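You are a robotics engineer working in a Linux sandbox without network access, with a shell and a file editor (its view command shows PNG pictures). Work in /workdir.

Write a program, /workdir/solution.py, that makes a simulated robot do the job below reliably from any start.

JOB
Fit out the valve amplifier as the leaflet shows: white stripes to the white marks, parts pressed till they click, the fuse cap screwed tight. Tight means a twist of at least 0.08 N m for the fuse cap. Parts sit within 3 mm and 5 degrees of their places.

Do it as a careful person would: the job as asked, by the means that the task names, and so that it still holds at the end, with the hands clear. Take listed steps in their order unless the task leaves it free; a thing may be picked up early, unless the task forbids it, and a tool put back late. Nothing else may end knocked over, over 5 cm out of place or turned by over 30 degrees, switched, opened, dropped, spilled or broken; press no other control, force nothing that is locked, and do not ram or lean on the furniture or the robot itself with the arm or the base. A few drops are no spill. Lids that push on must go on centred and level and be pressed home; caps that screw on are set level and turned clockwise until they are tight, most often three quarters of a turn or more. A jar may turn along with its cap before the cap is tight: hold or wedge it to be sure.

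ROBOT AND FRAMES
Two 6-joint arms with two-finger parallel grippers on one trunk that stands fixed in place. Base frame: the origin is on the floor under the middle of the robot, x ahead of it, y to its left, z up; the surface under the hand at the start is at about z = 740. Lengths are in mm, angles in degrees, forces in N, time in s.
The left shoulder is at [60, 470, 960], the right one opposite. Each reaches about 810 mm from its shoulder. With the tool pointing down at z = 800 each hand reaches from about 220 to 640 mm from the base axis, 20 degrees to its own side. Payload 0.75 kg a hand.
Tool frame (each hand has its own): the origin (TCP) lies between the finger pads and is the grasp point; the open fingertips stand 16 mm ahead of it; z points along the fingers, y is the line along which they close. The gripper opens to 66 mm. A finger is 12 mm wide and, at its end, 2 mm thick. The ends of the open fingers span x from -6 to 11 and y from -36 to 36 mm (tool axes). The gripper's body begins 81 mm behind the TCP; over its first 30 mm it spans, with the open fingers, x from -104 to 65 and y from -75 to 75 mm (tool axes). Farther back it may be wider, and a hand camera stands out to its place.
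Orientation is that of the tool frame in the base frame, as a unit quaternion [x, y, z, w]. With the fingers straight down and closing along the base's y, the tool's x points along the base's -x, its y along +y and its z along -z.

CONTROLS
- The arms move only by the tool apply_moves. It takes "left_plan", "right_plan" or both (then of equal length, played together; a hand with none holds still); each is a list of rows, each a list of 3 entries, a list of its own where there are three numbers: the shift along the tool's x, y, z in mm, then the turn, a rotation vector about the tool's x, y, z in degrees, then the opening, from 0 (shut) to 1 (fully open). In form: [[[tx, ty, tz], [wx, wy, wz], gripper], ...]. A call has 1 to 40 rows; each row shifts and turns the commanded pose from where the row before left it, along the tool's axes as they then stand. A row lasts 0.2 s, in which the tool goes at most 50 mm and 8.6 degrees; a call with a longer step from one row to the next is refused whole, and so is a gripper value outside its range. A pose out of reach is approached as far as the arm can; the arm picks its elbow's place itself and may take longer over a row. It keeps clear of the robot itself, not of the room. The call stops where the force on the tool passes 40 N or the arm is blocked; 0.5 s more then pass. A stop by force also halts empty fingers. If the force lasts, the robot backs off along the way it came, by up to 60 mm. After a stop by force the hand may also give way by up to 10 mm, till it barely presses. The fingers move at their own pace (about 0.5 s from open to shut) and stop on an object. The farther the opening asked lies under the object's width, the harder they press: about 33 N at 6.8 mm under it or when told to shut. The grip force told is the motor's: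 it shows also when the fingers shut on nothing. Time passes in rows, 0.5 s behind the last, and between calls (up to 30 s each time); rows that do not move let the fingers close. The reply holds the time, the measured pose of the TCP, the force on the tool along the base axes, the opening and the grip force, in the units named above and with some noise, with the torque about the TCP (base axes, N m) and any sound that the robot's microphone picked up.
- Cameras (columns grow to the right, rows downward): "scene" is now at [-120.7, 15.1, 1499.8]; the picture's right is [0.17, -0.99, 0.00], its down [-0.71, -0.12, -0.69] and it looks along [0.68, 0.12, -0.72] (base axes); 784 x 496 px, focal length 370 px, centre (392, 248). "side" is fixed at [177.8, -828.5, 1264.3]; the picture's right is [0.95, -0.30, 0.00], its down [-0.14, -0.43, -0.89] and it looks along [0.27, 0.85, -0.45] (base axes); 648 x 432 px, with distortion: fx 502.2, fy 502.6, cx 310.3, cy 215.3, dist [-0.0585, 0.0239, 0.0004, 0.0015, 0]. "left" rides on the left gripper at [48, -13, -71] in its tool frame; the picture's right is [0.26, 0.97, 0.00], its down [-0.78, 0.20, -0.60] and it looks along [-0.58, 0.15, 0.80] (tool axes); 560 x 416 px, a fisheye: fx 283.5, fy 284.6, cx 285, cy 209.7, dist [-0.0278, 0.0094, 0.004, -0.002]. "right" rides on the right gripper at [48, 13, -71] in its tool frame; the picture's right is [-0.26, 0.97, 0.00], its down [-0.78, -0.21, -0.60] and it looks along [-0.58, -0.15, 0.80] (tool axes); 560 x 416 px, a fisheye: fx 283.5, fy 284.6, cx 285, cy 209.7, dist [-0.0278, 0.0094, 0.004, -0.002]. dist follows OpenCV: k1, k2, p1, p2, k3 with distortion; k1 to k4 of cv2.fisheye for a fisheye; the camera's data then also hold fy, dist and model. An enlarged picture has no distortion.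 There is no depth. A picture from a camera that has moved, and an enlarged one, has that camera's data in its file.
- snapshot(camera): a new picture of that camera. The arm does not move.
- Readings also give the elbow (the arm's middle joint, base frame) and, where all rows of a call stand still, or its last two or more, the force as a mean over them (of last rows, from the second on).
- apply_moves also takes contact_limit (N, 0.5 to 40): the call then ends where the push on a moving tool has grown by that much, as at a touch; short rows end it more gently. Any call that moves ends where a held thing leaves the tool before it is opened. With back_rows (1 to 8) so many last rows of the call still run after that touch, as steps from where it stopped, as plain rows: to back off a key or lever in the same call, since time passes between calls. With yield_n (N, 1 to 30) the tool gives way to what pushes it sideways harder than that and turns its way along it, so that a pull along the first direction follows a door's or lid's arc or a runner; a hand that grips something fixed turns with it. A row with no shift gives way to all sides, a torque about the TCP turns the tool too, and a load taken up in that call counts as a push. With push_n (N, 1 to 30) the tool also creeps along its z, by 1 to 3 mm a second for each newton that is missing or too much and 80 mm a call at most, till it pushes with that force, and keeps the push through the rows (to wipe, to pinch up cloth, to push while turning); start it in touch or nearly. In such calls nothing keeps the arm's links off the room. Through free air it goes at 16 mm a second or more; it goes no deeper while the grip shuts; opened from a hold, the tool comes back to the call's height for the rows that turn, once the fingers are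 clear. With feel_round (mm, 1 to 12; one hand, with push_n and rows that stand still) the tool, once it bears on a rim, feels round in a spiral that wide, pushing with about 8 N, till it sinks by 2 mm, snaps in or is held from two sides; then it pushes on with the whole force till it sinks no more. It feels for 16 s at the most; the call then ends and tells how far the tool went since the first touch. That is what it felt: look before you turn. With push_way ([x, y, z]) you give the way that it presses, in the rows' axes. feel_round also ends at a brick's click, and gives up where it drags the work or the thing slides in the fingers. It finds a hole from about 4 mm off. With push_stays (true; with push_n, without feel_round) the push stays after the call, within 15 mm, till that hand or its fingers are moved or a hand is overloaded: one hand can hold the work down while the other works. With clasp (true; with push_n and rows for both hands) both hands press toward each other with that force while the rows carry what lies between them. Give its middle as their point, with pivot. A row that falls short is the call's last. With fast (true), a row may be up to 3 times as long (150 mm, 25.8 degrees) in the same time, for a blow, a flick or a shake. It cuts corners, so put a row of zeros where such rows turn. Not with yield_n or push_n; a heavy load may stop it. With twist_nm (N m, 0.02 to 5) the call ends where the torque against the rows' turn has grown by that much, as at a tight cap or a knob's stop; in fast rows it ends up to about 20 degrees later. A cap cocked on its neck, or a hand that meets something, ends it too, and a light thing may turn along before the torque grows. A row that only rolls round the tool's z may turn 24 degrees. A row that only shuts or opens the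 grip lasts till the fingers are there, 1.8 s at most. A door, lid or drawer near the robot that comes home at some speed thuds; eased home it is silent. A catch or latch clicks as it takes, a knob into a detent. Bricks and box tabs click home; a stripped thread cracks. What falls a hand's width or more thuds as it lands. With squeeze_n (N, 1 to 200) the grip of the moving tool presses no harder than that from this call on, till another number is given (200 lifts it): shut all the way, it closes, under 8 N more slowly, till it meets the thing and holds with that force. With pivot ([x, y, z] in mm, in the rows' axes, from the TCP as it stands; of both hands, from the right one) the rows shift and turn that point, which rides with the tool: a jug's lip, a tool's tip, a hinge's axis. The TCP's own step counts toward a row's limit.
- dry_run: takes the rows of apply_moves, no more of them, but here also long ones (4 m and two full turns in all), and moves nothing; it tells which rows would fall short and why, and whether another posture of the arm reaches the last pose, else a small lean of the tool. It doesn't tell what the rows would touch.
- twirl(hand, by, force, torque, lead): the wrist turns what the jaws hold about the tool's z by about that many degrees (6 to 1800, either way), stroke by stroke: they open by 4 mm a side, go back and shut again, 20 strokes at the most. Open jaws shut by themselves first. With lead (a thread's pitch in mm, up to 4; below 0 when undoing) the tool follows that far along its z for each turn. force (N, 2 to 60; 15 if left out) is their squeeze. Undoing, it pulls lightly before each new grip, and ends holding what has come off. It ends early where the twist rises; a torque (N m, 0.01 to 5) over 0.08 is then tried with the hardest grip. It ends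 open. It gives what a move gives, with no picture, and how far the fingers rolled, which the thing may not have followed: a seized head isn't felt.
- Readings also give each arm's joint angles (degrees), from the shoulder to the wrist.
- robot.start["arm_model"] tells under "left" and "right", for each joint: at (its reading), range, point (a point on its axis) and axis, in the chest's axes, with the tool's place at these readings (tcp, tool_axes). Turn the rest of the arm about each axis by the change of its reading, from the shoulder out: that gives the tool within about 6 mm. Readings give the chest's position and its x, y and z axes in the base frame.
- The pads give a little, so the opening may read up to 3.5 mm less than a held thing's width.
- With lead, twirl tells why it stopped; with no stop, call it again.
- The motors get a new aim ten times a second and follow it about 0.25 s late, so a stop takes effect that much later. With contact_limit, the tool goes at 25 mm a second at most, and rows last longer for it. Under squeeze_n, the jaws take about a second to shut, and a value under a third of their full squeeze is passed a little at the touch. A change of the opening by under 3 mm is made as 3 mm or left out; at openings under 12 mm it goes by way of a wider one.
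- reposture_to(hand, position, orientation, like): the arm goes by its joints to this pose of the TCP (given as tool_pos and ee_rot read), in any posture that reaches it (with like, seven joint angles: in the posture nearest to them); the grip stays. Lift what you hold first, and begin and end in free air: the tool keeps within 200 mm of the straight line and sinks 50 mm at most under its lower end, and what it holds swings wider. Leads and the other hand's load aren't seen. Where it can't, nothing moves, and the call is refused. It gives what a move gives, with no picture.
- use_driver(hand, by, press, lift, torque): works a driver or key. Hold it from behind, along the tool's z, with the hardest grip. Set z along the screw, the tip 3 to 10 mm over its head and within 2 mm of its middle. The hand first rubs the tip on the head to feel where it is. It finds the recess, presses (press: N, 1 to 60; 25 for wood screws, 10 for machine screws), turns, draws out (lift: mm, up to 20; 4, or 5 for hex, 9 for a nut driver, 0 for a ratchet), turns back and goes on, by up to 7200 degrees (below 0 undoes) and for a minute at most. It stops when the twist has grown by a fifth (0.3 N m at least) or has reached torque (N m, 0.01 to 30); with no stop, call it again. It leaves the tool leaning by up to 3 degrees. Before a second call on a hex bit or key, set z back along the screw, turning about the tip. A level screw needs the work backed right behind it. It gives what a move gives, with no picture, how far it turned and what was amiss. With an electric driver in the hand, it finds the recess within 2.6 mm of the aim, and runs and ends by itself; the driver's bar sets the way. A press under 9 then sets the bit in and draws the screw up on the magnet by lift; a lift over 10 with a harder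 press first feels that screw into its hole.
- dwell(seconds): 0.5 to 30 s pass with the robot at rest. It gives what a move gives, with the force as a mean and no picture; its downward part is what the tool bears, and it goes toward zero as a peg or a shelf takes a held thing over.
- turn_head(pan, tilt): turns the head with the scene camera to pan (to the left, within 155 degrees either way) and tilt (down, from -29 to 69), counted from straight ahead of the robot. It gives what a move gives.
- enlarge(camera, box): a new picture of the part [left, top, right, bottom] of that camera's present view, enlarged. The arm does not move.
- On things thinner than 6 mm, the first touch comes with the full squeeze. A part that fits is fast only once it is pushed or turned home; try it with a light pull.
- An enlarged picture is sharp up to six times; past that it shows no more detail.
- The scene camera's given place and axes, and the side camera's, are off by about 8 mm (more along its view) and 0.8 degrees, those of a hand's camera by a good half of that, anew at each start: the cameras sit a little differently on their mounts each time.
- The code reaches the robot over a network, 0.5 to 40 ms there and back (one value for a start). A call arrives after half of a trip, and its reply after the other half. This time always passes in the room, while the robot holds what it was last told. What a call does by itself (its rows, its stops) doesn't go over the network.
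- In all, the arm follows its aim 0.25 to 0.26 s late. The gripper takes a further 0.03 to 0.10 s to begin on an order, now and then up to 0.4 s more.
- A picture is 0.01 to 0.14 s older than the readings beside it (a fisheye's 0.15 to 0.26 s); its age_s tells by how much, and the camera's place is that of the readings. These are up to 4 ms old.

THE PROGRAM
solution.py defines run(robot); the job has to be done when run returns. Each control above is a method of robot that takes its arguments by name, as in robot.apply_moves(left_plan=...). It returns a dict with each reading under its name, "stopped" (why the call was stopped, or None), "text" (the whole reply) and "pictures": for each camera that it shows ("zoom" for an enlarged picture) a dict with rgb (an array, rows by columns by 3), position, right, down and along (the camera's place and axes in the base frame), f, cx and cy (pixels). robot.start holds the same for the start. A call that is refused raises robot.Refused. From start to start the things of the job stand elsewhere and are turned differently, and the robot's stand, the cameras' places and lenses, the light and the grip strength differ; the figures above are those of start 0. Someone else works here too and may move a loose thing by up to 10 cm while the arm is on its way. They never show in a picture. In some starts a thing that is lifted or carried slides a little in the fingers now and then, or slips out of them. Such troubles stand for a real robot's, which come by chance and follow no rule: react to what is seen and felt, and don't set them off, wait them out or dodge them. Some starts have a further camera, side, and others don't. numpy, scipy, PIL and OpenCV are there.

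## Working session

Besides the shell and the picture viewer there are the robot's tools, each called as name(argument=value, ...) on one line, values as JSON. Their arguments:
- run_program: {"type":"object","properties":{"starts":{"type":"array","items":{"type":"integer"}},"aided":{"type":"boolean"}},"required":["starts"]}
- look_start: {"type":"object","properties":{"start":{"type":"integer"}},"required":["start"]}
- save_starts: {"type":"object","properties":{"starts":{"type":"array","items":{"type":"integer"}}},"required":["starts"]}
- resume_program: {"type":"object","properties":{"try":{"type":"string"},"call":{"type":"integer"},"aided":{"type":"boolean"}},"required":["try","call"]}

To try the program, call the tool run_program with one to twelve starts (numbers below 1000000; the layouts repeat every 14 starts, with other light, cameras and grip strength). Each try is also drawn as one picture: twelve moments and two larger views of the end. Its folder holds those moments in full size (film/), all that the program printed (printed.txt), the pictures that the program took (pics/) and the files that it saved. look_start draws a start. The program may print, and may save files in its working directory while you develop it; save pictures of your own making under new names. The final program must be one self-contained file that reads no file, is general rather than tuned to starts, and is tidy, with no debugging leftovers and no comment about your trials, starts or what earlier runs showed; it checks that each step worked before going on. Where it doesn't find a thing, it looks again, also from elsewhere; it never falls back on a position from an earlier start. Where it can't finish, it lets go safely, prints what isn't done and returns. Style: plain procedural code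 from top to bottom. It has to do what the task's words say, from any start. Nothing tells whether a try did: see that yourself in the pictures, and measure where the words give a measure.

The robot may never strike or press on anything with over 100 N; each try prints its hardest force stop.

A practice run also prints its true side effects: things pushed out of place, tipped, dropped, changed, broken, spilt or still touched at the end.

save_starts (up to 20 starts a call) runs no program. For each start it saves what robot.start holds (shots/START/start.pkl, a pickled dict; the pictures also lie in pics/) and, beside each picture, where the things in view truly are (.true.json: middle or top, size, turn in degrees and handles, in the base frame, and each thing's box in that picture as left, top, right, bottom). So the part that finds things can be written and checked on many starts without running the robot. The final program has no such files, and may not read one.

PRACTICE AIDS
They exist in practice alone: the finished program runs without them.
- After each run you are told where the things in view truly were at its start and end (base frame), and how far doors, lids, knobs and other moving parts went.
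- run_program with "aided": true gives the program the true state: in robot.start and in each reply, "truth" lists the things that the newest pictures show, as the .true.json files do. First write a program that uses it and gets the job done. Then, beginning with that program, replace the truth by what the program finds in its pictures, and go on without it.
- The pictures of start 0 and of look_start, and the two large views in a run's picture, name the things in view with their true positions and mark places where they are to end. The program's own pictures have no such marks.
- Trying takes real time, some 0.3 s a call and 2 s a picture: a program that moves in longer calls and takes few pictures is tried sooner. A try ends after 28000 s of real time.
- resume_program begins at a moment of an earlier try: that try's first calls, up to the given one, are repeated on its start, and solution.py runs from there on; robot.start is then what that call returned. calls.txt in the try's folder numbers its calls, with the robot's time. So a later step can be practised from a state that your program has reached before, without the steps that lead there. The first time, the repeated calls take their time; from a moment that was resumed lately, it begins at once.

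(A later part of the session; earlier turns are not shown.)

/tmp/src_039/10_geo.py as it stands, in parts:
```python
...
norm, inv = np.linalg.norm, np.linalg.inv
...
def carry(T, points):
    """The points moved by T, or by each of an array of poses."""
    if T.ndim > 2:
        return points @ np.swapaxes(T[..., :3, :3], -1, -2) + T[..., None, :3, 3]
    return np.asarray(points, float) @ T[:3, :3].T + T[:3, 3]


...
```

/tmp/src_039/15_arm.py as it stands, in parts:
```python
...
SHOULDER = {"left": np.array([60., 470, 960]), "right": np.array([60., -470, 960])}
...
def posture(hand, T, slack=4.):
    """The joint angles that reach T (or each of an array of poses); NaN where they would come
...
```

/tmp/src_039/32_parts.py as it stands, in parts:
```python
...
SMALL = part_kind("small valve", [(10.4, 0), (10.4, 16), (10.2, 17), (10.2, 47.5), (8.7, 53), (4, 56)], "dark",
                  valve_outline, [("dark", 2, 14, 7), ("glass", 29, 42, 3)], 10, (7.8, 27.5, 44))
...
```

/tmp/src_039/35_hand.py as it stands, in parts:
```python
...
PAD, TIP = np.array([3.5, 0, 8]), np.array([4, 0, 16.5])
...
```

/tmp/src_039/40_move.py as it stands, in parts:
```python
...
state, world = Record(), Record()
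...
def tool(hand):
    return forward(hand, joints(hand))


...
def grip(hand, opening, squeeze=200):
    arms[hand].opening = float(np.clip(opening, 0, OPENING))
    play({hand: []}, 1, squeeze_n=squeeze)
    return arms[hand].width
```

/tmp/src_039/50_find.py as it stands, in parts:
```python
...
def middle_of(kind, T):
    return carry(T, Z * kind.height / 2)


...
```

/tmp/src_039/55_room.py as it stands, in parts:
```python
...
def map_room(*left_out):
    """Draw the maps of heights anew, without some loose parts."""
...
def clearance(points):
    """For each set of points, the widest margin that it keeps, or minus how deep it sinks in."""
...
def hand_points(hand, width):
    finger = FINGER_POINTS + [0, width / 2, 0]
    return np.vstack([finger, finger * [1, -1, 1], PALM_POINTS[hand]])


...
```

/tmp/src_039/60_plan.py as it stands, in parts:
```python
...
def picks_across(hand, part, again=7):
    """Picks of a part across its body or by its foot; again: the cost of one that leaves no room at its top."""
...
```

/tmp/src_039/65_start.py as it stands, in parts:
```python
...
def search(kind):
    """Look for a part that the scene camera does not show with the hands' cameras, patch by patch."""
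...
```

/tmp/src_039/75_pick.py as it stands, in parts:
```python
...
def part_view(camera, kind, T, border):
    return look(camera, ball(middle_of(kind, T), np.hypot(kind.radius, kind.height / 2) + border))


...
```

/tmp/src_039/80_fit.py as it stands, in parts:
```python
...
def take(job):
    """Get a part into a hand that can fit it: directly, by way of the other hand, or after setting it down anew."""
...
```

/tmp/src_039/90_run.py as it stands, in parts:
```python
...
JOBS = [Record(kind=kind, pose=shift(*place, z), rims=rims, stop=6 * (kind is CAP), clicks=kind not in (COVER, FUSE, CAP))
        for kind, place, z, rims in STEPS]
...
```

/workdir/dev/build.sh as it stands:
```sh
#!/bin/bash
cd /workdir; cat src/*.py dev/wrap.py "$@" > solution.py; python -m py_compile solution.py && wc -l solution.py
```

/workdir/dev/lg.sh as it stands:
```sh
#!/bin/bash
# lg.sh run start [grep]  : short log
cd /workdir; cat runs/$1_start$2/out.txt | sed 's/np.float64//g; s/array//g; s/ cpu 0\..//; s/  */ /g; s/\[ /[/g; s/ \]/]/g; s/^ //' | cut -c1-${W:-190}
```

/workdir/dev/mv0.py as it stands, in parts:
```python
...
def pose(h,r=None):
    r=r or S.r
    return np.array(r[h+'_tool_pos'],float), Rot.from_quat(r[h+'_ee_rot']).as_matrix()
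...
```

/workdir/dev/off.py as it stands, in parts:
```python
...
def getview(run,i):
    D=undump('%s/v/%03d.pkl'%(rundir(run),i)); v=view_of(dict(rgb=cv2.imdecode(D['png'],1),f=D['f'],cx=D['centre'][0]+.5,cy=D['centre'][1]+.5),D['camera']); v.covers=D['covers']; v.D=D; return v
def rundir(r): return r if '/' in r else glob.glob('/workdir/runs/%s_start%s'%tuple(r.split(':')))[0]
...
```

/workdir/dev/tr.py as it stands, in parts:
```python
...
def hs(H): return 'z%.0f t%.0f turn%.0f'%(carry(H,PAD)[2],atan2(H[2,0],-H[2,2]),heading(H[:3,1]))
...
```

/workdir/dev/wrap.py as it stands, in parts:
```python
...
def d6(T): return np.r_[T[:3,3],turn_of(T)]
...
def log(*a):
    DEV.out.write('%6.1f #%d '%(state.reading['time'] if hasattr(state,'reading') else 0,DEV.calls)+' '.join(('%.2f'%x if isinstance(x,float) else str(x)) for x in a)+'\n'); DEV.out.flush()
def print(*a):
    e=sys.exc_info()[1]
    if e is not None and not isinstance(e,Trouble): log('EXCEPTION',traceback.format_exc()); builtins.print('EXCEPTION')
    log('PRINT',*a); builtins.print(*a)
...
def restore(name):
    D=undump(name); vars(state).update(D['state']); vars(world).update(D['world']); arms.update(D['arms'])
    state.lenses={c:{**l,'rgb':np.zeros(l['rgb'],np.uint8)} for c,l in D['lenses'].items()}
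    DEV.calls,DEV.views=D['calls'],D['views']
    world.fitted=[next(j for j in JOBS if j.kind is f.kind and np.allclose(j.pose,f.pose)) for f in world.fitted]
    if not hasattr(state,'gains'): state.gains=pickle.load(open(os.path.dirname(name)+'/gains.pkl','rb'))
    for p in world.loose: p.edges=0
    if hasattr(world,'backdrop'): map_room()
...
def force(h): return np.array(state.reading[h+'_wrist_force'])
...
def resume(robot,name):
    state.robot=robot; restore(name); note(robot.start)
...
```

```bash
cd /workdir; for r in "035 153" "039 209"; do W=200 sh dev/lg.sh $r | grep -v "fit v\|drag pulls" | awk '/JOB 5/{p=1} /JOB 7/{p=0} p' | grep "JOB\|look_closely\|pick_up\|roll_aside\|close_on\|TROUBLE\|TEXT.*reach" | head -14; echo; done; python dev/sv.py raw 039:209:102,109 w=600
cat > /tmp/c2.py <<'EOF'
exec(open('/workdir/dev/off.py').read())
restore(rundir('039:209')+'/ck0343.pkl')
for i in (102,109):
    D=getview('039:209',i).D
    world.loose=D['loose']
    part=[p for p in world.loose if p.kind is SMALL][0]
    print(i,middle_of(SMALL,part.pose),part.pose[:3,2].round(2), 'dist',norm(middle_of(SMALL,part.pose)[:2]-SHOULDER['left'][:2]))
    map_room(part)
    for o in sorted(picks_across('left',part),key=lambda o:o.cost)[:6]:
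        T=part.pose@o.hold
        print(round(o.cost,1),o.opening,hs(o.hold) if 'hs' in globals() else '',carry(o.hold,PAD),'z',T[:3,2].round(2),'y',T[:3,1].round(2),posture('left',T),clearance(carry(T,hand_points('left',o.opening))[None]))
print([d6(T) for T in world.trays])
EOF
export OMP_NUM_THREADS=1 OPENBLAS_NUM_THREADS=1; python /tmp/c2.py
```

```text
527.3 #285 ======== JOB 5 small valve
533.0 #287 look_closely v84 small valve lying 54/45l 45/23l moved [2. -0. -1.] 1
539.9 #292 close_on ['left', (20.4)] (True, 19.6)
543.0 #294 TROUBLE a move was stopped (stopped in row 7 (left hand): the held thing left the tool; the commanded pose is now the measured one) in ['pick_up', 'straight', 'follow', 'play', 'play']
549.3 #304 ======== JOB 5 small valve
574.9 #306 look_closely v92 small valve lying 73/71l 47/20l moved [0. -0. -2.] 1
581.0 #310 close_on ['left', (20.4)] (True, 19.6)
582.8 #311 pick_up [] ('small valve', 'left', 'z21 t-50 turn90', 'cost 11.4', False, ([713.4, 168.6, 749.1]), 'q', ([31.1, 63. , 48.4, -34.2, 35.7, -128.5])) cpu 1.9
610.1 #323 look_closely v96 small valve lying 67/67l 37/23l moved [-0. 0. 1.] 1
616.3 #327 close_on ['left', (20.4)] (True, 19.6)
618.0 #328 pick_up [] ('small valve', 'left', 'z18 t-90 turn-34', 'cost 0.5', False, ([436.6, 296.3, 757.7]), 'q', ([23.8, 29.7, 100.7, -0.7, 48.5, 23.7])) cpu 2.0
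646.8 #343 close_on ['right', (20.4)] (True, 18.5)
684.5 #370 ======== JOB 6 small valve
696.5 #373 look_closely v113 small valve lying 48/41l 40/15l moved [2. 1. -2.] 1

484.1 #278 ======== JOB 5 small valve
489.5 #280 look_closely v84 small valve lying 70/66l 45/18l moved [-0. -0. -2.] 2
495.3 #284 close_on ['left', (20.4)] (True, 19.5)
497.2 #285 pick_up [] ('small valve', 'left', 'z21 t-50 turn90', 'cost 11.5', False, ([709.8, 172.4, 748.9]), 'q', ([32.1, 63.3, 47.7, -37.5, 38.5, -121.9])) cpu 1.7
524.2 #297 look_closely v88 small valve lying 63/62l 34/21l moved [0. -2. -1.] 0
530.1 #301 close_on ['left', (20.4)] (True, 19.7)
531.8 #302 pick_up [] ('small valve', 'left', 'z18 t-90 turn-50', 'cost 0.8', False, ([437.2, 293.7, 757.2]), 'q', ([23.7, 30.9, 98.7, 0.2, 50.6, 23.6])) cpu 1.8
556.1 #316 close_on ['right', (20.4)] (True, 19.0)
597.3 #343 ======== JOB 6 small valve
608.6 #346 look_closely v102 small valve lying 54/45l 39/26l moved [1. -0. 7.] 2
628.6 #359 roll_aside [] [12. -0.1 0.] cpu 11.3
643.1 #361 look_closely v109 small valve lying 64/64l 45/28l moved [3. 1. -2.] 1
651.6 #367 close_on ['left', (20.8)] (False, 0.0)
653.6 #369 TROUBLE the grasp on the small valve missed in ['persist', 'fit_part', 'fit_part', 'take', 'pick_up']

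102 [729.9 289.5 749.3] [-0.  -1.  -0.1] dist 693.7610588006482
35.6 27.8  [-4.2  3.3  8. ] z [ 0.6  0.  -0.8] y [-0.8  0.  -0.5] [ 16.4  66.9  41.5 -16.6  41.4 114.4] [-5.2]
36.9 27.8  [-4.2  3.3 13. ] z [ 0.6  0.  -0.8] y [-0.8  0.  -0.5] [ 16.9  67.4  40.5 -16.8  42.  114.8] [-5.5]
37.5 27.4  [-4.2  3.3 18. ] z [ 0.6  0.  -0.8] y [-0.8  0.  -0.5] [ 17.4  67.9  39.4 -17.   42.6 115.2] [-5.6]
51.5 27.4  [-4.1  3.6 23.3] z [ 0.5 -0.3 -0.8] y [ 0.9 -0.   0.5] [ 11.4  68.4  38.6  17.9  42.4 -95.4] [-6.8]
53.1 32.8  [-4.3  3.5  7.1] z [ 0.5 -0.1 -0.9] y [ 0.9 -0.   0.5] [ 13.3  67.4  39.3   1.5  42.7 -81.7] [-9.1]
54.3 32.8  [-4.3  3.5 12.1] z [ 0.5 -0.1 -0.9] y [ 0.9 -0.   0.5] [ 13.8  67.9  38.4   1.2  43.1 -81. ] [-9.4]
109 [733.4 289.3 750.4] [-0. -1. -0.] dist 697.1988883306512
23.2 27.8  [-4.   3.1  8. ] z [ 0.6  0.  -0.8] y [-0.8  0.1 -0.6] [ 15.9  65.3  45.9 -16.7  35.1 114.1] [-1.9]
23.4 27.8  [-4.   3.1 13. ] z [ 0.6  0.  -0.8] y [-0.8  0.1 -0.6] [ 16.4  65.7  45.1 -17.   35.6 114.6] [-2.]
24.8 27.4  [-4.3  0.5 17.1] z [ 0.5 -0.2 -0.9] y [ 0.9 -0.1  0.5] [ 13.7  68.3  37.5   3.8  43.4 -83.6] [-4.2]
32.5 32.8  [-4.3  3.5  7.1] z [ 0.5 -0.2 -0.9] y [-0.9  0.1 -0.5] [12.  68.5 37.2  5.  43.6 94.1] [-5.3]
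34.9 32.4  [-3.9  3.4 16.3] z [ 0.5 -0.3 -0.8] y [ 0.8 -0.1  0.5] [  10.2   66.9   42.8   23.2   37.9 -102.6] [-5.9]
34.9 32.8  [-3.9  3.4 11.3] z [ 0.5 -0.3 -0.8] y [ 0.8 -0.1  0.5] [   9.7   66.7   43.3   23.7   37.9 -103.5] [-5.8]
[array([558.7, 385. , 748. ,   0. ,   0. ,   0.1]), array([ 568.1, -283. ,  748. ,    0. ,    0. ,   -2.4])]
```

View /workdir/view/a.png

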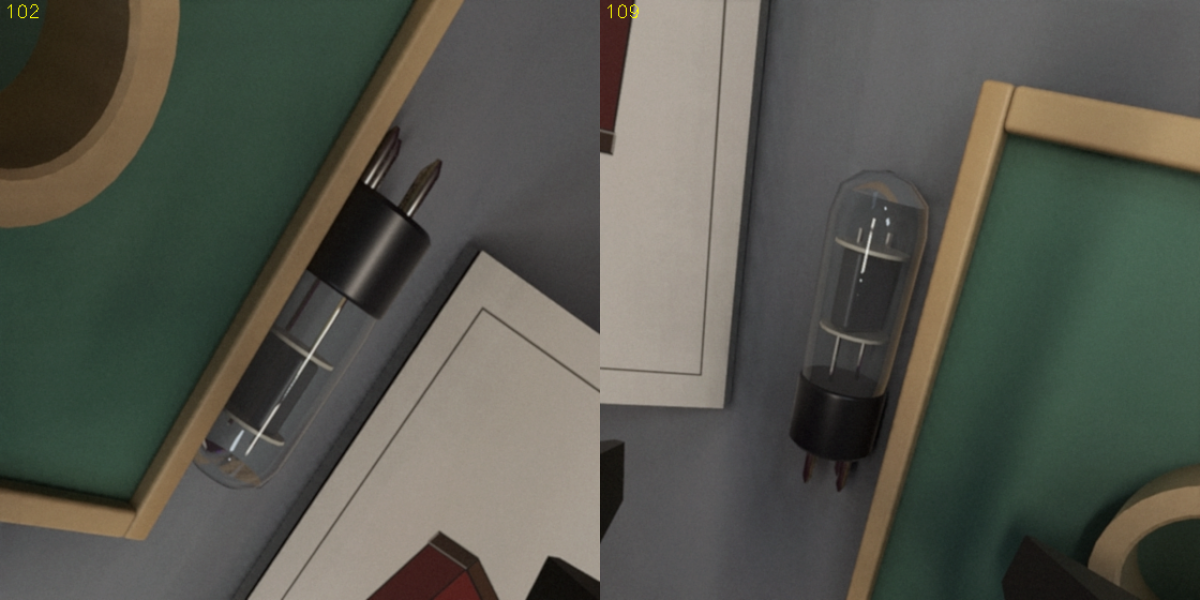

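```bash
cd /workdir; for d in runs/03[1459]_start* runs/024_start*; do [ -f $d/out.txt ] || continue; s=${d##*start}; grep -h "pick_up \[\]\|roll_aside\|missed in" $d/out.txt | sed 's/np.float64//g; s/array//g; s/ cpu.*//; s/  */ /g' | python3 -c "
import sys,re
for l in sys.stdin:
    m=re.search(r'cost ([0-9.]+)',l)
    if m and (float(m.group(1))<9 or ('False' in l and ('knob' in l or 'cover' in l or 'cap\'' in l) and float(m.group(1))<16) or ('False' in l and float(m.group(1))<11)): continue
    print('L%02d $(basename $d)'%($s%14),l.strip().replace('pick_up [] ','')[:170])
"; done | sort -k1,1 -s; W=200 sh dev/lg.sh 035 153 | grep -v "fit v\|drag pulls" | awk '/JOB 6/{p=1} /JOB 7/{p=0} p' | grep "JOB\|look_closely\|pick_up\|roll_aside\|close_on\|TROUBLE\|TEXT.*reach" | head
```

```text
L00 035_start140 649.9 #348 ('small valve', 'left', 'z19 t-80 turn90', 'cost 11.7', False, ([571.2, 445.6, 748.1]), 'q', ([-0.3, 47.4, 68.1, 3. , 66.7, 52.4]))
L00 035_start140 1231.8 #675 ('black knob', 'right', 'z12 t-42 turn120', 'cost 9.6', True, ([ 321.3, -232.7, 740.3]), 'q', ([ 20.3, 29.3, 117.7, 49.8, 57.5, -141.3]))
L01 031_start43 656.3 #350 ('small valve', 'left', 'z45 t-60 turn93', 'cost 14.4', False, ([780. , 390.9, 748. ]), 'q', ([ 0.3, 66.2, 37. , 19.2, 52.7, 145.9]))
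L01 031_start43 753.6 #406 ('brown-based valve', 'left', 'z11 t90 turn-45', 'cost 23.9', False, ([789.6, 487.2, 753.4]), 'q', ([-0.6, 65.2, 44.5, 0.6, 25.9, 86.9]))
L01 035_start141 320.7 #181 TROUBLE the grasp on the fuse cap missed in ['persist', 'fit_part', 'fit_part', 'take', 'pick_up']
L01 035_start141 769.3 #416 ('small valve', 'left', 'z36 t-60 turn90', 'cost 12.5', False, ([779.6, 389.9, 748.9]), 'q', ([ 1.5, 64.9, 40.5, 17.8, 46.7, 145.6]))
L01 035_start141 873.5 #475 ('brown-based valve', 'left', 'z11 t-90 turn135', 'cost 22.8', False, ([789.5, 485. , 753.9]), 'q', ([ 0.1, 64.8, 45.8, -1.7, 25.2, -90.5]))
L03 024_start31 651.8 #370 ('small valve', 'left', 'z19 t-80 turn61', 'cost 12.2', False, ([698.5, 203.8, 746.1]), 'q', ([ 24. , 64.8, 39.8, -14.9, 50.3, 110.1]))
L04 031_start46 209.2 #114 TROUBLE the grasp on the transformer cover missed in ['persist', 'fit_part', 'fit_part', 'take_short', 'pick_up']
L05 031_start47 481.3 #276 ('small valve', 'left', 'z42 t90 turn-96', 'cost 11.7', False, ([562.5, 288.9, 756.5]), 'q', ([22.5, 39.1, 82.9, -7.4, 57. , 5.8]))
L05 031_start47 620.9 #349 roll_aside [] [-19. 14.7 -0. ]
L05 031_start47 646.7 #358 ('small valve', 'left', 'z19 t-80 turn120', 'cost 18.6', False, ([768. , 465.1, 749.2]), 'q', ([ -0.2, 64.4, 41.3, 10.7, 43.4, -129.8]))
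L05 035_start145 185.0 #80 ('transformer cover', 'right', 'z40 t-48 turn-0', 'cost 9.6', True, ([ 554.8, -333.9, 747.3]), 'q', ([ 21.8, 27.5, 116.4, -119.8, 19. , 136.4]))
L05 035_start145 567.3 #313 ('small valve', 'left', 'z42 t90 turn-93', 'cost 12.4', False, ([564.1, 290. , 753.9]), 'q', ([20.8, 40.3, 80.9, -3.5, 58.7, 2. ]))
L05 035_start145 689.5 #382 roll_aside [] [-19. 14.6 -0. ]
L05 035_start145 723.9 #391 ('small valve', 'left', 'z19 t-80 turn123', 'cost 22.6', False, ([768.7, 463.5, 747.2]), 'q', ([ -1.8, 64.7, 41.4, 18.3, 44.4, -135.7]))
L05 039_start201 586.0 #339 ('small valve', 'left', 'z43 t80 turn-90', 'cost 11.8', False, ([563.5, 289.6, 754.3]), 'q', ([19.6, 34.5, 92.2, 0.3, 43.4, -1.2]))
L05 039_start201 724.5 #415 roll_aside [] [-19. 14.6 -0. ]
L05 039_start201 753.7 #424 ('small valve', 'left', 'z44 t-70 turn114', 'cost 20.6', False, ([780.6, 455. , 749.3]), 'q', ([ 5.2, 65. , 39.2, -5.3, 46.4, -116.3]))
L07 031_start49 186.3 #101 TROUBLE the grasp on the transformer cover missed in ['persist', 'fit_part', 'fit_part', 'take_short', 'pick_up']
L07 039_start203 205.2 #99 TROUBLE the grasp on the transformer cover missed in ['persist', 'fit_part', 'fit_part', 'take', 'pick_up']
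L07 039_start203 248.1 #119 TROUBLE the grasp on the transformer cover missed in ['persist', 'fit_part', 'fit_part', 'take', 'pick_up']
L07 039_start203 296.6 #140 TROUBLE the grasp on the transformer cover missed in ['persist', 'fit_part', 'fit_part', 'take', 'pick_up']
L10 039_start206 225.7 #144 ('fuse', 'right', 'z31 t-48 turn165', 'cost 9.2', True, ([ 559.2, -165.1, 746.1]), 'q', ([ 19. , 43.9, 84.6, 67. , 41.7, -105. ]))
L10 024_start38 1683.1 #944 ('grey knob', 'right', 'z13 t-6 turn180', 'cost 13.3', True, ([ 504.4, -189.5, 741.6]), 'q', ([ 30.2, 47. , 69. , 6.4, 65.3, -105.2]))
L11 035_start151 1388.6 #769 ('large valve', 'left', 'z63 t-80 turn135', 'cost 26.5', False, ([771.7, 227.2, 753.2]), 'q', ([ 21. , 64.7, 44.3, 18.6, 28.3, -117.8]))
L12 039_start208 1278.3 #681 TROUBLE the grasp on the black knob missed in ['persist', 'fit_part', 'fit_part', 'take', 'pick_up']
L13 035_start153 582.8 #311 ('small valve', 'left', 'z21 t-50 turn90', 'cost 11.4', False, ([713.4, 168.6, 749.1]), 'q', ([ 31.1, 63. , 48.4, -34.2, 35.7, -128.5]))
L13 035_start153 720.5 #388 roll_aside [] [12. -0.4 0. ]
L13 035_start153 753.1 #397 ('small valve', 'left', 'z8 t90 turn-51', 'cost 21.6', False, ([756.2, 317. , 749.5]), 'q', ([ 15.5, 64.6, 43. , -16.7, 35.7, 112.9]))
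L13 039_start209 497.2 #285 ('small valve', 'left', 'z21 t-50 turn90', 'cost 11.5', False, ([709.8, 172.4, 748.9]), 'q', ([ 32.1, 63.3, 47.7, -37.5, 38.5, -121.9]))
L13 039_start209 628.6 #359 roll_aside [] [12. -0.1 0. ]
L13 039_start209 653.6 #369 TROUBLE the grasp on the small valve missed in ['persist', 'fit_part', 'fit_part', 'take', 'pick_up']
L13 039_start209 831.7 #448 TROUBLE the grasp on the small valve missed in ['persist', 'fit_part', 'fit_part', 'take', 'pick_up']
L13 039_start209 978.5 #504 TROUBLE the grasp on the small valve missed in ['persist', 'fit_part', 'fit_part', 'take', 'pick_up']
L13 039_start209 1094.8 #549 TROUBLE the grasp on the small valve missed in ['persist', 'fit_part', 'fit_part', 'take', 'pick_up']
684.5 #370 ======== JOB 6 small valve
696.5 #373 look_closely v113 small valve lying 48/41l 40/15l moved [2. 1. -2.] 1
720.5 #388 roll_aside [] [12. -0.4 0.] cpu 19.1
742.8 #390 look_closely v120 small valve lying 59/59l 45/26l moved [1. -1. -1.] 0
751.4 #396 close_on ['left', (20.8)] (True, 19.6)
753.1 #397 pick_up [] ('small valve', 'left', 'z8 t90 turn-51', 'cost 21.6', False, ([756.2, 317. , 749.5]), 'q', ([15.5, 64.6, 43. , -16.7, 35.7, 112.9])) cpu 1.3
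776.7 #407 close_on ['right', (20.4)] (True, 18.9)
```

```bash
cd /workdir; cat > dev/x1.py <<'EOF'
def truth_of(name):
    tr=state.robot.snapshot(camera='scene').get('truth'); tr=tr if isinstance(tr,list) else tr['things']
    return [(np.round(t['centre'],1).tolist(),round(t['yaw']),round(t['tilt'])) for t in tr if t['name'].endswith(name)]
def close_on(hand,kind,T,width):
    for sq in (5,10,15,20,26,200):
        w=grip(hand,0,sq); v=part_view(hand,kind,T,20)
        log('squeeze',sq,'w',w,'gf',state.reading[hand+'_grasp_force'],'F',force(hand),truth_of(kind.name),d6(tool(hand)))
    raise SystemError
@session
def run(robot):
    resume(robot,'/workdir/runs/039_start203/ck0089.pkl')
    take(JOBS[0])
EOF
sh dev/build.sh dev/tr.py dev/x1.py
```

```text
2866 solution.py
```

resume_program(try="039_start203", call=89, aided=true)

```text
start 203: the program ran to its end; ended at 186 s after 25 calls; force stops 0; side effects: amp cover is still touched; picture: runs/040_start203/film.png
truly, at the start (base frame, mm): amplifier chassis middle [547.0, 84.0, 789.0], turned 178.0 degrees; fuse middle [531.0, -199.0, 764.0], turned -81.0 degrees; transformer cover middle [641.0, -214.0, 776.0], turned -150.0 degrees; large valve middle [520.0, 263.0, 771.0], turned 140.0 degrees; large valve middle [613.0, 469.0, 767.0], turned 141.0 degrees; brown-based valve middle [713.0, 437.0, 766.0], turned -84.0 degrees; small valve middle [669.0, 331.0, 758.0], turned -144.0 degrees; small valve middle [568.0, 340.0, 758.0], turned 83.0 degrees; valve screen middle [485.0, 374.0, 766.0], turned -17.0 degrees; valve screen middle [319.0, 233.0, 758.0], turned -95.0 degrees; capacitor middle [687.0, -307.0, 763.0], turned 123.0 degrees; capacitor middle [642.0, -367.0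, 763.0], turned 98.0 degrees; grey knob middle [392.0, -83.0, 749.0], turned 66.0 degrees; black knob middle [469.0, -307.0, 757.0], turned 124.0 degrees; grey knob middle [462.0, -411.0, 757.0], turned -35.0 degrees; fuse cap middle [549.0, -356.0, 760.0], turned -154.0 degrees
truly, at the end (base frame, mm): amplifier chassis middle [398.0, 31.0, 789.0], turned -178.0 degrees; fuse middle [531.0, -199.0, 764.0], turned -81.0 degrees; transformer cover middle [642.0, -213.0, 779.0], turned -148.0 degrees; large valve middle [520.0, 263.0, 771.0], turned 140.0 degrees; large valve middle [613.0, 469.0, 767.0], turned 141.0 degrees; brown-based valve middle [713.0, 437.0, 766.0], turned -84.0 degrees; small valve middle [669.0, 331.0, 758.0], turned -144.0 degrees; small valve middle [568.0, 340.0, 758.0], turned 83.0 degrees; valve screen middle [485.0, 374.0, 766.0], turned -17.0 degrees; valve screen middle [319.0, 233.0, 758.0], turned -95.0 degrees; capacitor middle [684.0, -307.0, 763.0], turned 179.0 degrees; capacitor middle [639.0, -366.0, 763.0], turned 158.0 degrees; grey knob middle [392.0, -120.0, 749.0], turned 151.0 degrees; black knob middle [469.0, -307.0, 757.0], turned 124.0 degrees; grey knob middle [462.0, -411.0, 757.0], turned -35.0 degrees; fuse cap middle [549.0, -356.0, 760.0], turned -154.0 degrees
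CRASH r,int,float))],show(r,*a,**k),'cpu %.1f'%(time.process_time()-t)); return r
                             ~^^^^^^^^
  File "solution.py", line 2127, in pick_up
    held = close_on(hand, part.kind, part.pose, option.width)
  File "solution.py", line 2862, in close_on
    raise SystemError
SystemError
```

```bash
cd /workdir; W=250 sh dev/lg.sh 040 203 | grep "squeeze\|look_cl"; python dev/sv.py raw 040:203:33,35,38 w=600
```

```text
173.2 #91 look_closely v32 transformer cover standing 96/96s moved [-1. -1. -2.] 0
180.9 #99 squeeze 5 w 61.80 gf 5.10 F [2.1 0.2 0.6] [([642.0, -214.0, 776.0], -149, 0)] [635.4 -217.3 792.6 70.6 130.7 -6.6]
182.2 #102 squeeze 10 w 59.90 gf 9.30 F [1.2 0.5 -1.] [([642.0, -213.0, 777.0], -148, 3)] [635.8 -216.9 793.6 70.6 130.6 -6.5]
183.0 #105 squeeze 15 w 59.70 gf 15.10 F [-0.5 0.4 -1.] [([642.0, -213.0, 778.0], -148, 3)] [635.9 -216.7 794. 70.7 130.5 -6.4]
183.8 #108 squeeze 20 w 59.70 gf 17.90 F [0.3 0. -0.2] [([642.0, -213.0, 778.0], -148, 3)] [636.1 -216.7 794.2 70.7 130.4 -6.3]
184.6 #111 squeeze 26 w 59.50 gf 23.30 F [15.3 11. -5.1] [([643.0, -213.0, 778.0], -148, 3)] [636.5 -216.3 794.5 71. 130.2 -6.1]
185.9 #114 squeeze 200 w 59.50 gf 29.80 F [-0.2 0.4 -4.8] [([642.0, -213.0, 779.0], -148, 3)] [636.4 -216.5 795.2 70.6 130.4 -6.3]
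```

View /workdir/view/a.png

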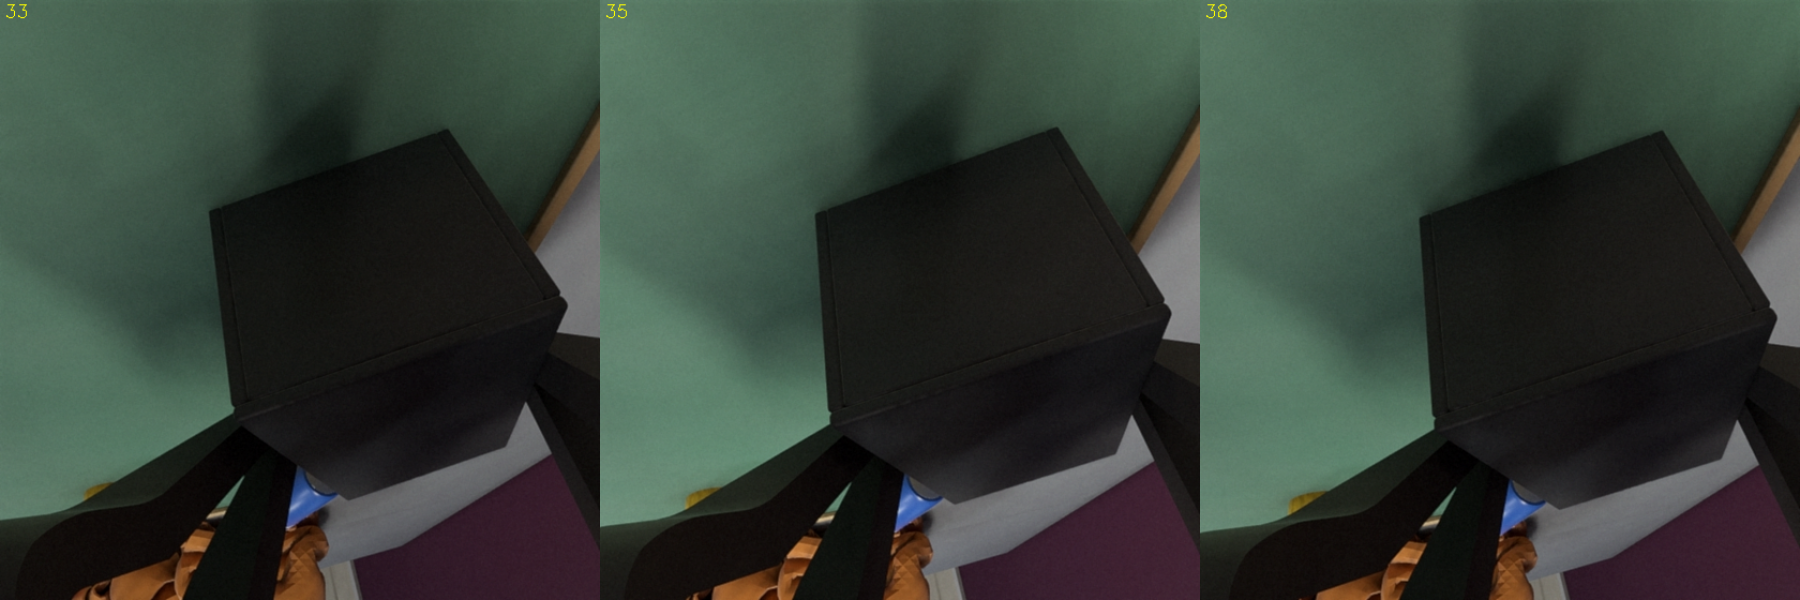

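```bash
cd /workdir; W=170 sh dev/lg.sh 039 205 | grep -v "fit v" | sed -n '1,/JOB 0/p' | grep -v "PRINT\|survey" | cut -c1-170 | head -90
```

```text
100.2 #46 choose_handles [] [('left', ([105., -18., 12.]), 7, 0.5), ('right', ([-30., 60., 12.]), 31, 1.5)]
115.7 #53 drag pulls [-4. -0.5 -4. -0.5] F [3.7 -3.4 -2.1] [-2.5 -3.5 4.4] [28.8, 31.3] [553.7 47.4 170.6]
116.8 #54 drag pulls [-5. -1. -4.4 -0.2] F [19.1 -5.5 -1.] [24.5 12.3 -4.] [28.8, 29.6] [541.7 43.1 168.4]
117.9 #55 drag pulls [-5.9 -1.5 -4.7 0.] F [21.2 -3.9 0.2] [23.9 10. -4.4] [28.8, 29.6] [529.9 39.9 166.8]
119.2 #56 drag pulls [-6.8 -1.8 -5. 0.3] F [18.2 0.8 0.3] [18.4 3.3 -3.4] [28.8, 29.4] [518.4 36.2 165.3]
120.3 #57 drag pulls [-6.7 -1.9 -5.2 0.6] F [22.7 -2.4 0.3] [17.5 4.8 -2.7] [28.8, 29.6] [506.7 32.7 164.6]
121.5 #58 drag pulls [-6.7 -2. -5.4 0.9] F [20.8 0.4 -0.1] [15.1 1.6 -2.2] [28.8, 29.4] [495.4 29.7 163.8]
122.7 #59 drag pulls [-6.7 -2.1 -5.7 1.2] F [23.8 -2.3 -0.2] [16.4 1.7 -2.4] [28.8, 29.6] [485.5 27.6 163.4]
123.8 #60 drag pulls [-6.7 -2.2 -5.8 1.5] F [22.8 -1. 0.] [16.9 2.1 -3.5] [28.8, 29.4] [475.6 25.4 162.9]
125.0 #61 drag pulls [-6.6 -2.2 -6.1 1.8] F [23.4 -1.7 0.] [17. 1.1 -3.6] [28.8, 29.4] [466.8 23.2 162.8]
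126.1 #62 drag pulls [-6.6 -2.3 -6.2 2.1] F [21.4 0.4 -0.6] [18.1 0.3 -2.] [28.8, 29.4] [458.5 21.9 162.7]
127.2 #63 drag pulls [-6.6 -2.4 -6.4 2.3] F [21.3 0.3 -0.4] [17.2 -0.8 -2.9] [28.8, 29.4] [450.7 20.8 162.8]
128.4 #64 drag pulls [-6.6 -2.4 -6.5 2.6] F [21.8 -0.4 -0.2] [16.8 -1.7 -2.6] [28.8, 29.4] [444.1 19.7 163.]
129.5 #65 drag pulls [-6.5 -2.5 -6.4 2.9] F [20.8 -0.4 0.3] [17.4 -2.2 -1.6] [28.6, 29.2] [437.3 19. 163.1]
130.5 #66 drag pulls [-6.5 -2.6 -6.3 3.1] F [21.5 0.6 -0.3] [13.7 -6.1 -1.9] [28.6, 29.0] [432.1 18.4 163.3]
131.5 #67 drag pulls [-6.5 -2.7 -6.2 3.3] F [21. 2.6 -0.5] [17.2 -2. -1.8] [28.6, 29.0] [429.2 18.2 163.4]
132.4 #68 drag pulls [-6.4 -2.7 -6.1 3.4] F [20.8 2.2 -0.1] [8.9 -10.5 7.6] [28.3, 29.0] [428. 18.2 163.4]
133.3 #69 drag pulls [-6.4 -2.7 -6.1 3.5] F [23.5 2.2 0.2] [11. -10.6 8.] [28.3, 29.0] [428. 18.2 163.4]
134.3 #70 drag pulls [-6.4 -2.8 -6. 3.5] F [23.3 0.8 0.2] [10.6 -11.6 8.5] [28.3, 29.0] [427.9 18.2 163.4]
135.2 #71 drag pulls [-6.4 -2.8 -6. 3.6] F [22.5 -1. -0.2] [14.2 -7.4 6.6] [28.3, 29.0] [427.9 18.2 163.4]
136.2 #72 drag pulls [-6.4 -2.8 -6. 3.7] F [22. 1.5 -0.2] [9.7 -12.3 8.7] [28.3, 29.0] [427.1 18.6 163.5]
137.1 #73 drag pulls [-6.4 -2.8 -5.9 3.7] F [22.7 2.5 1.8] [10.7 -10.1 7.1] [28.3, 29.0] [427.1 18.5 163.5]
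138.0 #74 drag pulls [-6.4 -2.8 -5.9 3.8] F [22.9 -0.3 -0.2] [12.8 -7.5 8.3] [28.3, 29.0] [427.1 18.6 163.5]
139.0 #75 drag pulls [-6.4 -2.8 -5.9 3.8] F [23. 0.9 0.] [12.9 -7.6 8.4] [28.3, 29.0] [427. 18.5 163.5]
139.9 #76 drag pulls [-6.4 -2.9 -5.8 3.9] F [21.4 2.1 -0.3] [11.1 -9.5 9.8] [28.3, 29.0] [426.5 18.6 163.6]
140.8 #77 drag pulls [-6.4 -2.9 -5.8 3.9] F [23.7 2.1 -0.4] [12.4 -9.1 8.8] [28.3, 28.8] [426.4 18.6 163.6]
141.8 #78 drag pulls [-6.4 -2.9 -5.8 4.] F [21.9 1.1 -0.5] [12.2 -8.6 10.2] [28.3, 28.8] [426.4 18.6 163.6]
142.7 #79 drag pulls [-6.4 -2.9 -5.7 4.] F [22.8 -0.5 -0.6] [13.6 -8. 7.] [28.1, 28.8] [426.4 18.5 163.6]
143.6 #80 drag pulls [-6.4 -2.9 -5.7 4.] F [22.5 0. -0.6] [12.6 -9. 8.7] [28.3, 28.8] [426.1 18.5 163.6]
144.6 #81 drag pulls [-6.4 -2.9 -5.7 4.1] F [22. 1. 0.9] [9.7 -12.4 8.3] [28.3, 28.8] [425.6 18.6 163.8]
145.5 #82 drag pulls [-6.4 -2.9 -5.6 4.1] F [21.7 2. -0.4] [8.5 -13.3 7.7] [28.3, 28.8] [424.7 18.8 163.9]
146.5 #83 drag pulls [-6.3 -3. -5.6 4.2] F [22.3 1.4 -0.7] [9.6 -11.9 9.3] [28.1, 28.6] [424.7 18.8 163.8]
147.4 #84 drag pulls [-6.3 -3. -5.6 4.2] F [21.8 1.8 -0.1] [12.4 -9.6 9.7] [28.1, 28.6] [424.6 18.8 163.9]
148.3 #85 drag pulls [-6.3 -3. -5.6 4.2] F [22.2 1.5 -0.1] [12.5 -8.6 7.9] [28.1, 28.6] [424.5 18.7 163.9]
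149.3 #86 drag pulls [-6.3 -3. -5.5 4.3] F [22.2 2.4 0.4] [12.2 -7.9 8.] [28.1, 28.6] [424.5 18.7 164.]
150.2 #87 drag pulls [-6.3 -3. -5.5 4.3] F [23.6 -0.6 0.5] [9.5 -10.9 8.3] [28.1, 28.6] [424.5 18.8 164.]
151.1 #88 drag pulls [-6.3 -3. -5.5 4.3] F [22.5 0.4 0.1] [10.9 -10.5 6.4] [28.1, 28.6] [424.4 18.8 164.]
152.5 #89 drag [] (([424.4, 18.8, 788. , 0. , 0. , 164.]), [28.6, 29.4])
152.5 #90 TEXT apply_moves None left hand out of reach, approached as far as the arm can: row 1 (row 1: the arm can't take that pose from this posture; short by 0.0 mm an
167.9 #97 check_chassis [] ((7.1), ([425.3, 22.1, 788. , 0. , 0. , 162.8]))
167.9 #97 choose_handles [] [('left', ([105., -18., 12.]), 0, 0.3), ('right', ([-105., 52., 26.]), 15, 0.6)]
183.3 #104 drag pulls [-4. 0.5 -4. 0.5] F [4.6 -5.4 3.4] [2.2 0.8 9.2] [27.9, 50.0] [425.3 22.1 162.8]
184.3 #105 drag pulls [-5.2 -0.2 -4.2 1.3] F [15.9 -3.1 -3.7] [-11. -20. 4.9] [28.3, 50.4] [424.3 22.2 163.3]
185.3 #106 drag pulls [-6.4 -0.9 -4.4 2.1] F [19. -0.2 -1.2] [-11.2 -18.9 4.1] [28.8, 50.4] [422.8 22.6 164.2]
186.2 #107 drag pulls [-6.9 -1.4 -4.5 2.8] F [19.3 -1.8 0.3] [-11. -21.6 3.3] [29.0, 50.4] [419.7 22.8 165.5]
187.2 #108 drag pulls [-6.8 -1.8 -4.8 3.7] F [12.9 13.6 7.8] [-11.4 -25.3 4.7] [29.0, 50.6] [418.5 23. 166.3]
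188.1 #109 drag pulls [-6.7 -2.1 -5.1 4.6] F [18.8 5.8 13.9] [-12.2 -28. 4.1] [29.0, 50.6] [418.4 23. 166.5]
188.1 #110 TEXT apply_moves stopped in row 2 (right hand): the arm was blocked; the commanded pose is now the measured one stopped in row 2 (right hand): the arm was bloc
190.9 #112 TROUBLE a move was stopped (stopped in row 2 (right hand): the arm was blocked; the commanded pose is now the measured one) in ['slide_chassis', 'drag', 'play'
205.7 #120 check_chassis [] ((1.3), ([417.7, 24.1, 788. , 0. , 0. , 166.5]))
226.5 #128 choose_handles [] [('left', ([105., -18., 12.]), 0, 0.3), ('right', ([-105., 52., 26.]), 15, 0.6)]
241.7 #135 drag pulls [-4. 0.1 -4. 0.1] F [0.5 0.1 5.2] [-2.5 -1.4 2.9] [27.9, 50.0] [417.7 24.1 166.5]
242.6 #136 drag pulls [-5.2 -0.7 -4.3 0.9] F [7.2 13.1 5.] [-11.8 -18.7 4.9] [28.3, 50.4] [417.2 23.8 166.8]
243.7 #137 drag pulls [-6.5 -1.6 -4.6 1.9] F [10.5 13.5 7.2] [-9.3 -18.1 5.] [28.8, 50.4] [417. 23.6 167.]
244.7 #138 drag pulls [-6.7 -2. -4.8 2.7] F [10.1 19.3 10.7] [-9.9 -21.6 4.1] [29.0, 50.4] [415.8 23.3 167.6]
245.6 #139 drag pulls [-6.6 -2.4 -5.1 3.6] F [9.6 17.9 9.7] [-11.7 -24.7 2.4] [29.2, 50.4] [415.1 23.3 168.1]
245.6 #140 TEXT apply_moves stopped in row 2 (left hand): the arm was blocked; the commanded pose is now the measured one stopped in row 2 (left hand): the arm was blocke
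248.5 #142 TROUBLE a move was stopped (stopped in row 2 (left hand): the arm was blocked; the commanded pose is now the measured one) in ['slide_chassis', 'drag', 'play',
263.3 #150 check_chassis [] ((1.7), ([414.3, 24. , 788. , 0. , 0. , 168.3]))
285.7 #158 choose_handles [] [('left', ([105., -18., 12.]), 0, 0.3), ('right', ([-105., 52., 26.]), 15, 0.6)]
301.6 #166 drag pulls [-4. 0.1 -4. 0.1] F [-0.6 0. -0.6] [1.1 1.7 -0.7] [27.9, 50.0] [414.3 24. 168.3]
302.7 #167 drag pulls [-5.3 -0.7 -4.3 1.1] F [4.6 15.6 6.2] [-11.7 -19.1 4.9] [28.3, 50.4] [414.6 23.4 168.5]
303.6 #168 drag pulls [-6.6 -1.6 -4.7 2.] F [11.6 12.1 7.1] [-9.9 -18.7 4.2] [28.6, 50.4] [414.5 23.3 168.6]
304.6 #169 drag pulls [-6.7 -2. -5. 2.9] F [13.1 11.5 3.6] [-11.6 -20.8 2.8] [28.8, 50.4] [413.7 23.2 169.1]
305.5 #170 drag pulls [-6.6 -2.4 -5.3 3.7] F [13. 14.8 13.5] [-3.6 -20.6 0.9] [28.8, 50.6] [413. 23.2 169.6]
306.5 #171 drag pulls [-6.5 -2.6 -5.4 4.4] F [8.2 21.5 12.2] [-10.4 -28. 7.3] [28.8, 50.6] [411.5 23.4 170.4]
306.5 #172 TEXT apply_moves stopped in row 2 (right hand): the arm was blocked; the commanded pose is now the measured one stopped in row 2 (right hand): the arm was bloc
309.2 #174 TROUBLE a move was stopped (stopped in row 2 (right hand): the arm was blocked; the commanded pose is now the measured one) in ['slide_chassis', 'drag', 'play'
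324.3 #182 check_chassis [] ((7.3), ([407.5, 24.7, 788. , 0. , 0. , 171.6]))
344.7 #190 choose_handles [] [('left', ([105., -18., 12.]), 0, 0.3), ('right', ([-105., 52., 26.]), 15, 0.5)]
358.9 #196 drag pulls [-4. -0. -4. -0.] F [-2.2 5. 4.5] [-12.6 -12. 2.9] [27.9, 50.0] [407.5 24.7 171.6]
360.0 #197 drag pulls [-5.1 -1. -4.3 0.9] F [5.2 15. 7.6] [-4.2 -13.1 5.3] [28.3, 50.4] [407.4 24.5 171.9]
361.0 #198 drag pulls [-6.3 -1.9 -4.6 1.8] F [8.6 15.5 7.9] [-12.6 -23.1 4.7] [28.6, 50.4] [407.4 24.4 172.]
362.0 #199 drag pulls [-6.6 -2.5 -4.9 2.7] F [14.5 13.9 10.6] [-13.5 -25.8 5.5] [28.8, 50.4] [406.8 24.3 172.4]
363.1 #200 drag pulls [-6.4 -2.8 -5.2 3.6] F [10.5 19.1 8.6] [-11.9 -26.4 6.3] [29.0, 50.6] [405.7 24.2 173.1]
364.0 #201 drag pulls [-6.3 -3.1 -5.5 4.3] F [9.4 22.3 13.9] [-11.7 -28.1 4.9] [29.0, 50.6] [404.8 24.3 173.8]
364.0 #202 TEXT apply_moves stopped in row 2 (right hand): the arm was blocked; the commanded pose is now the measured one stopped in row 2 (right hand): the arm was bloc
366.6 #204 TROUBLE a move was stopped (stopped in row 2 (right hand): the arm was blocked; the commanded pose is now the measured one) in ['slide_chassis', 'drag', 'play'
380.9 #212 check_chassis [] ((1.2), ([403.8, 25.1, 788. , 0. , 0. , 173.8]))
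380.9 #218 ======== JOB 0 transformer cover
```

```bash
cd /workdir; for s in 201 207; do W=200 sh dev/lg.sh 039 $s | grep -v "fit v" | grep -B9 "TROUBLE" | cut -c1-200; echo; done
```

```text
117.1 #58 drag pulls [-4.4 -1.7 -5.4 -0.8] F [15. 1.7 -1.5] [20.5 9.7 0.4] [28.1, 17.5] [490.2 43.2 -156.8]
118.2 #59 drag pulls [-4.6 -2.1 -5.8 -0.8] F [13.4 1.1 -2.4] [21. 10.9 0.1] [28.1, 17.5] [476.5 41. -158.2]
119.4 #60 drag pulls [-4.7 -2.4 -6.1 -0.9] F [17.8 0.2 -3.6] [20.9 8.5 0.3] [28.1, 17.7] [461.9 38.5 -160.]
120.5 #61 drag pulls [-4.8 -2.6 -6.3 -1.] F [12.6 2.9 -0.9] [20.7 11.9 -1.1] [28.1, 17.7] [447.3 35.3 -162.2]
121.8 #62 drag pulls [-4.7 -2.8 -6.2 -1.2] F [20.9 0.3 -5.1] [18.9 9. 0.7] [28.1, 17.7] [431.1 32. -164.7]
122.9 #63 drag pulls [-4.8 -3. -6.5 -1.3] F [14.8 4.1 -2.] [17.1 8.1 0.6] [28.1, 17.7] [417.9 27.7 -166.8]
123.9 #64 drag pulls [-5. -3.2 -6.6 -1.4] F [-5.5 16.4 10.8] [19.9 10.8 0.1] [28.1, 17.7] [412.3 25.3 -168.2]
125.0 #65 drag [] (([412.3, 25.3, 788. , -0. , -0. , -168.2]), [28.1, 17.3])
125.0 #66 TEXT apply_moves stopped in row 1 (left hand): the force on the tool passed its limit at 40 N (the readings are from after the stop); the commanded pose is now the measured one stopped in ro
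126.5 #67 TROUBLE a move was stopped (stopped in row 1 (left hand): the force on the tool passed its limit at 40 N (the readings are from after the stop); the commanded pose is now the measured one) i

555.4 #312 TEXT apply_moves None heard: snap
556.7 #312 bear_down ['left', (-0.4), 10] (([1. , -0.5, 0.1, -1.1, -1.1, -1.]), 'F', ([-3.8, 3.4, 16.]), 'w', 28.4)
557.6 #313 bear_down ['left', (-0.4), 5] (([0.9, -0.6, -0.1, -0.8, -0.8, -0.9]), 'F', ([3.1, -5. , 0.3]), 'w', 28.4)
557.6 #313 press_home ['left'] heard: snap
560.5 #315 ======== JOB 5 small valve
560.5 #315 CHECKPOINT job 5
560.5 #315 make_room [] cpu 1.6
568.2 #317 look_closely v87 small valve lying 70/57l 66/27l moved [-7. -1. -2.] 15
576.1 #323 TEXT apply_moves stopped in row 1 (left hand): the force on the tool passed its limit at 40 N (the readings are from after the stop); the commanded pose is now the measured one stopped in r
577.5 #324 TROUBLE a move was stopped (stopped in row 1 (left hand): the force on the tool passed its limit at 40 N (the readings are from after the stop); the commanded pose is now the measured one) 
```

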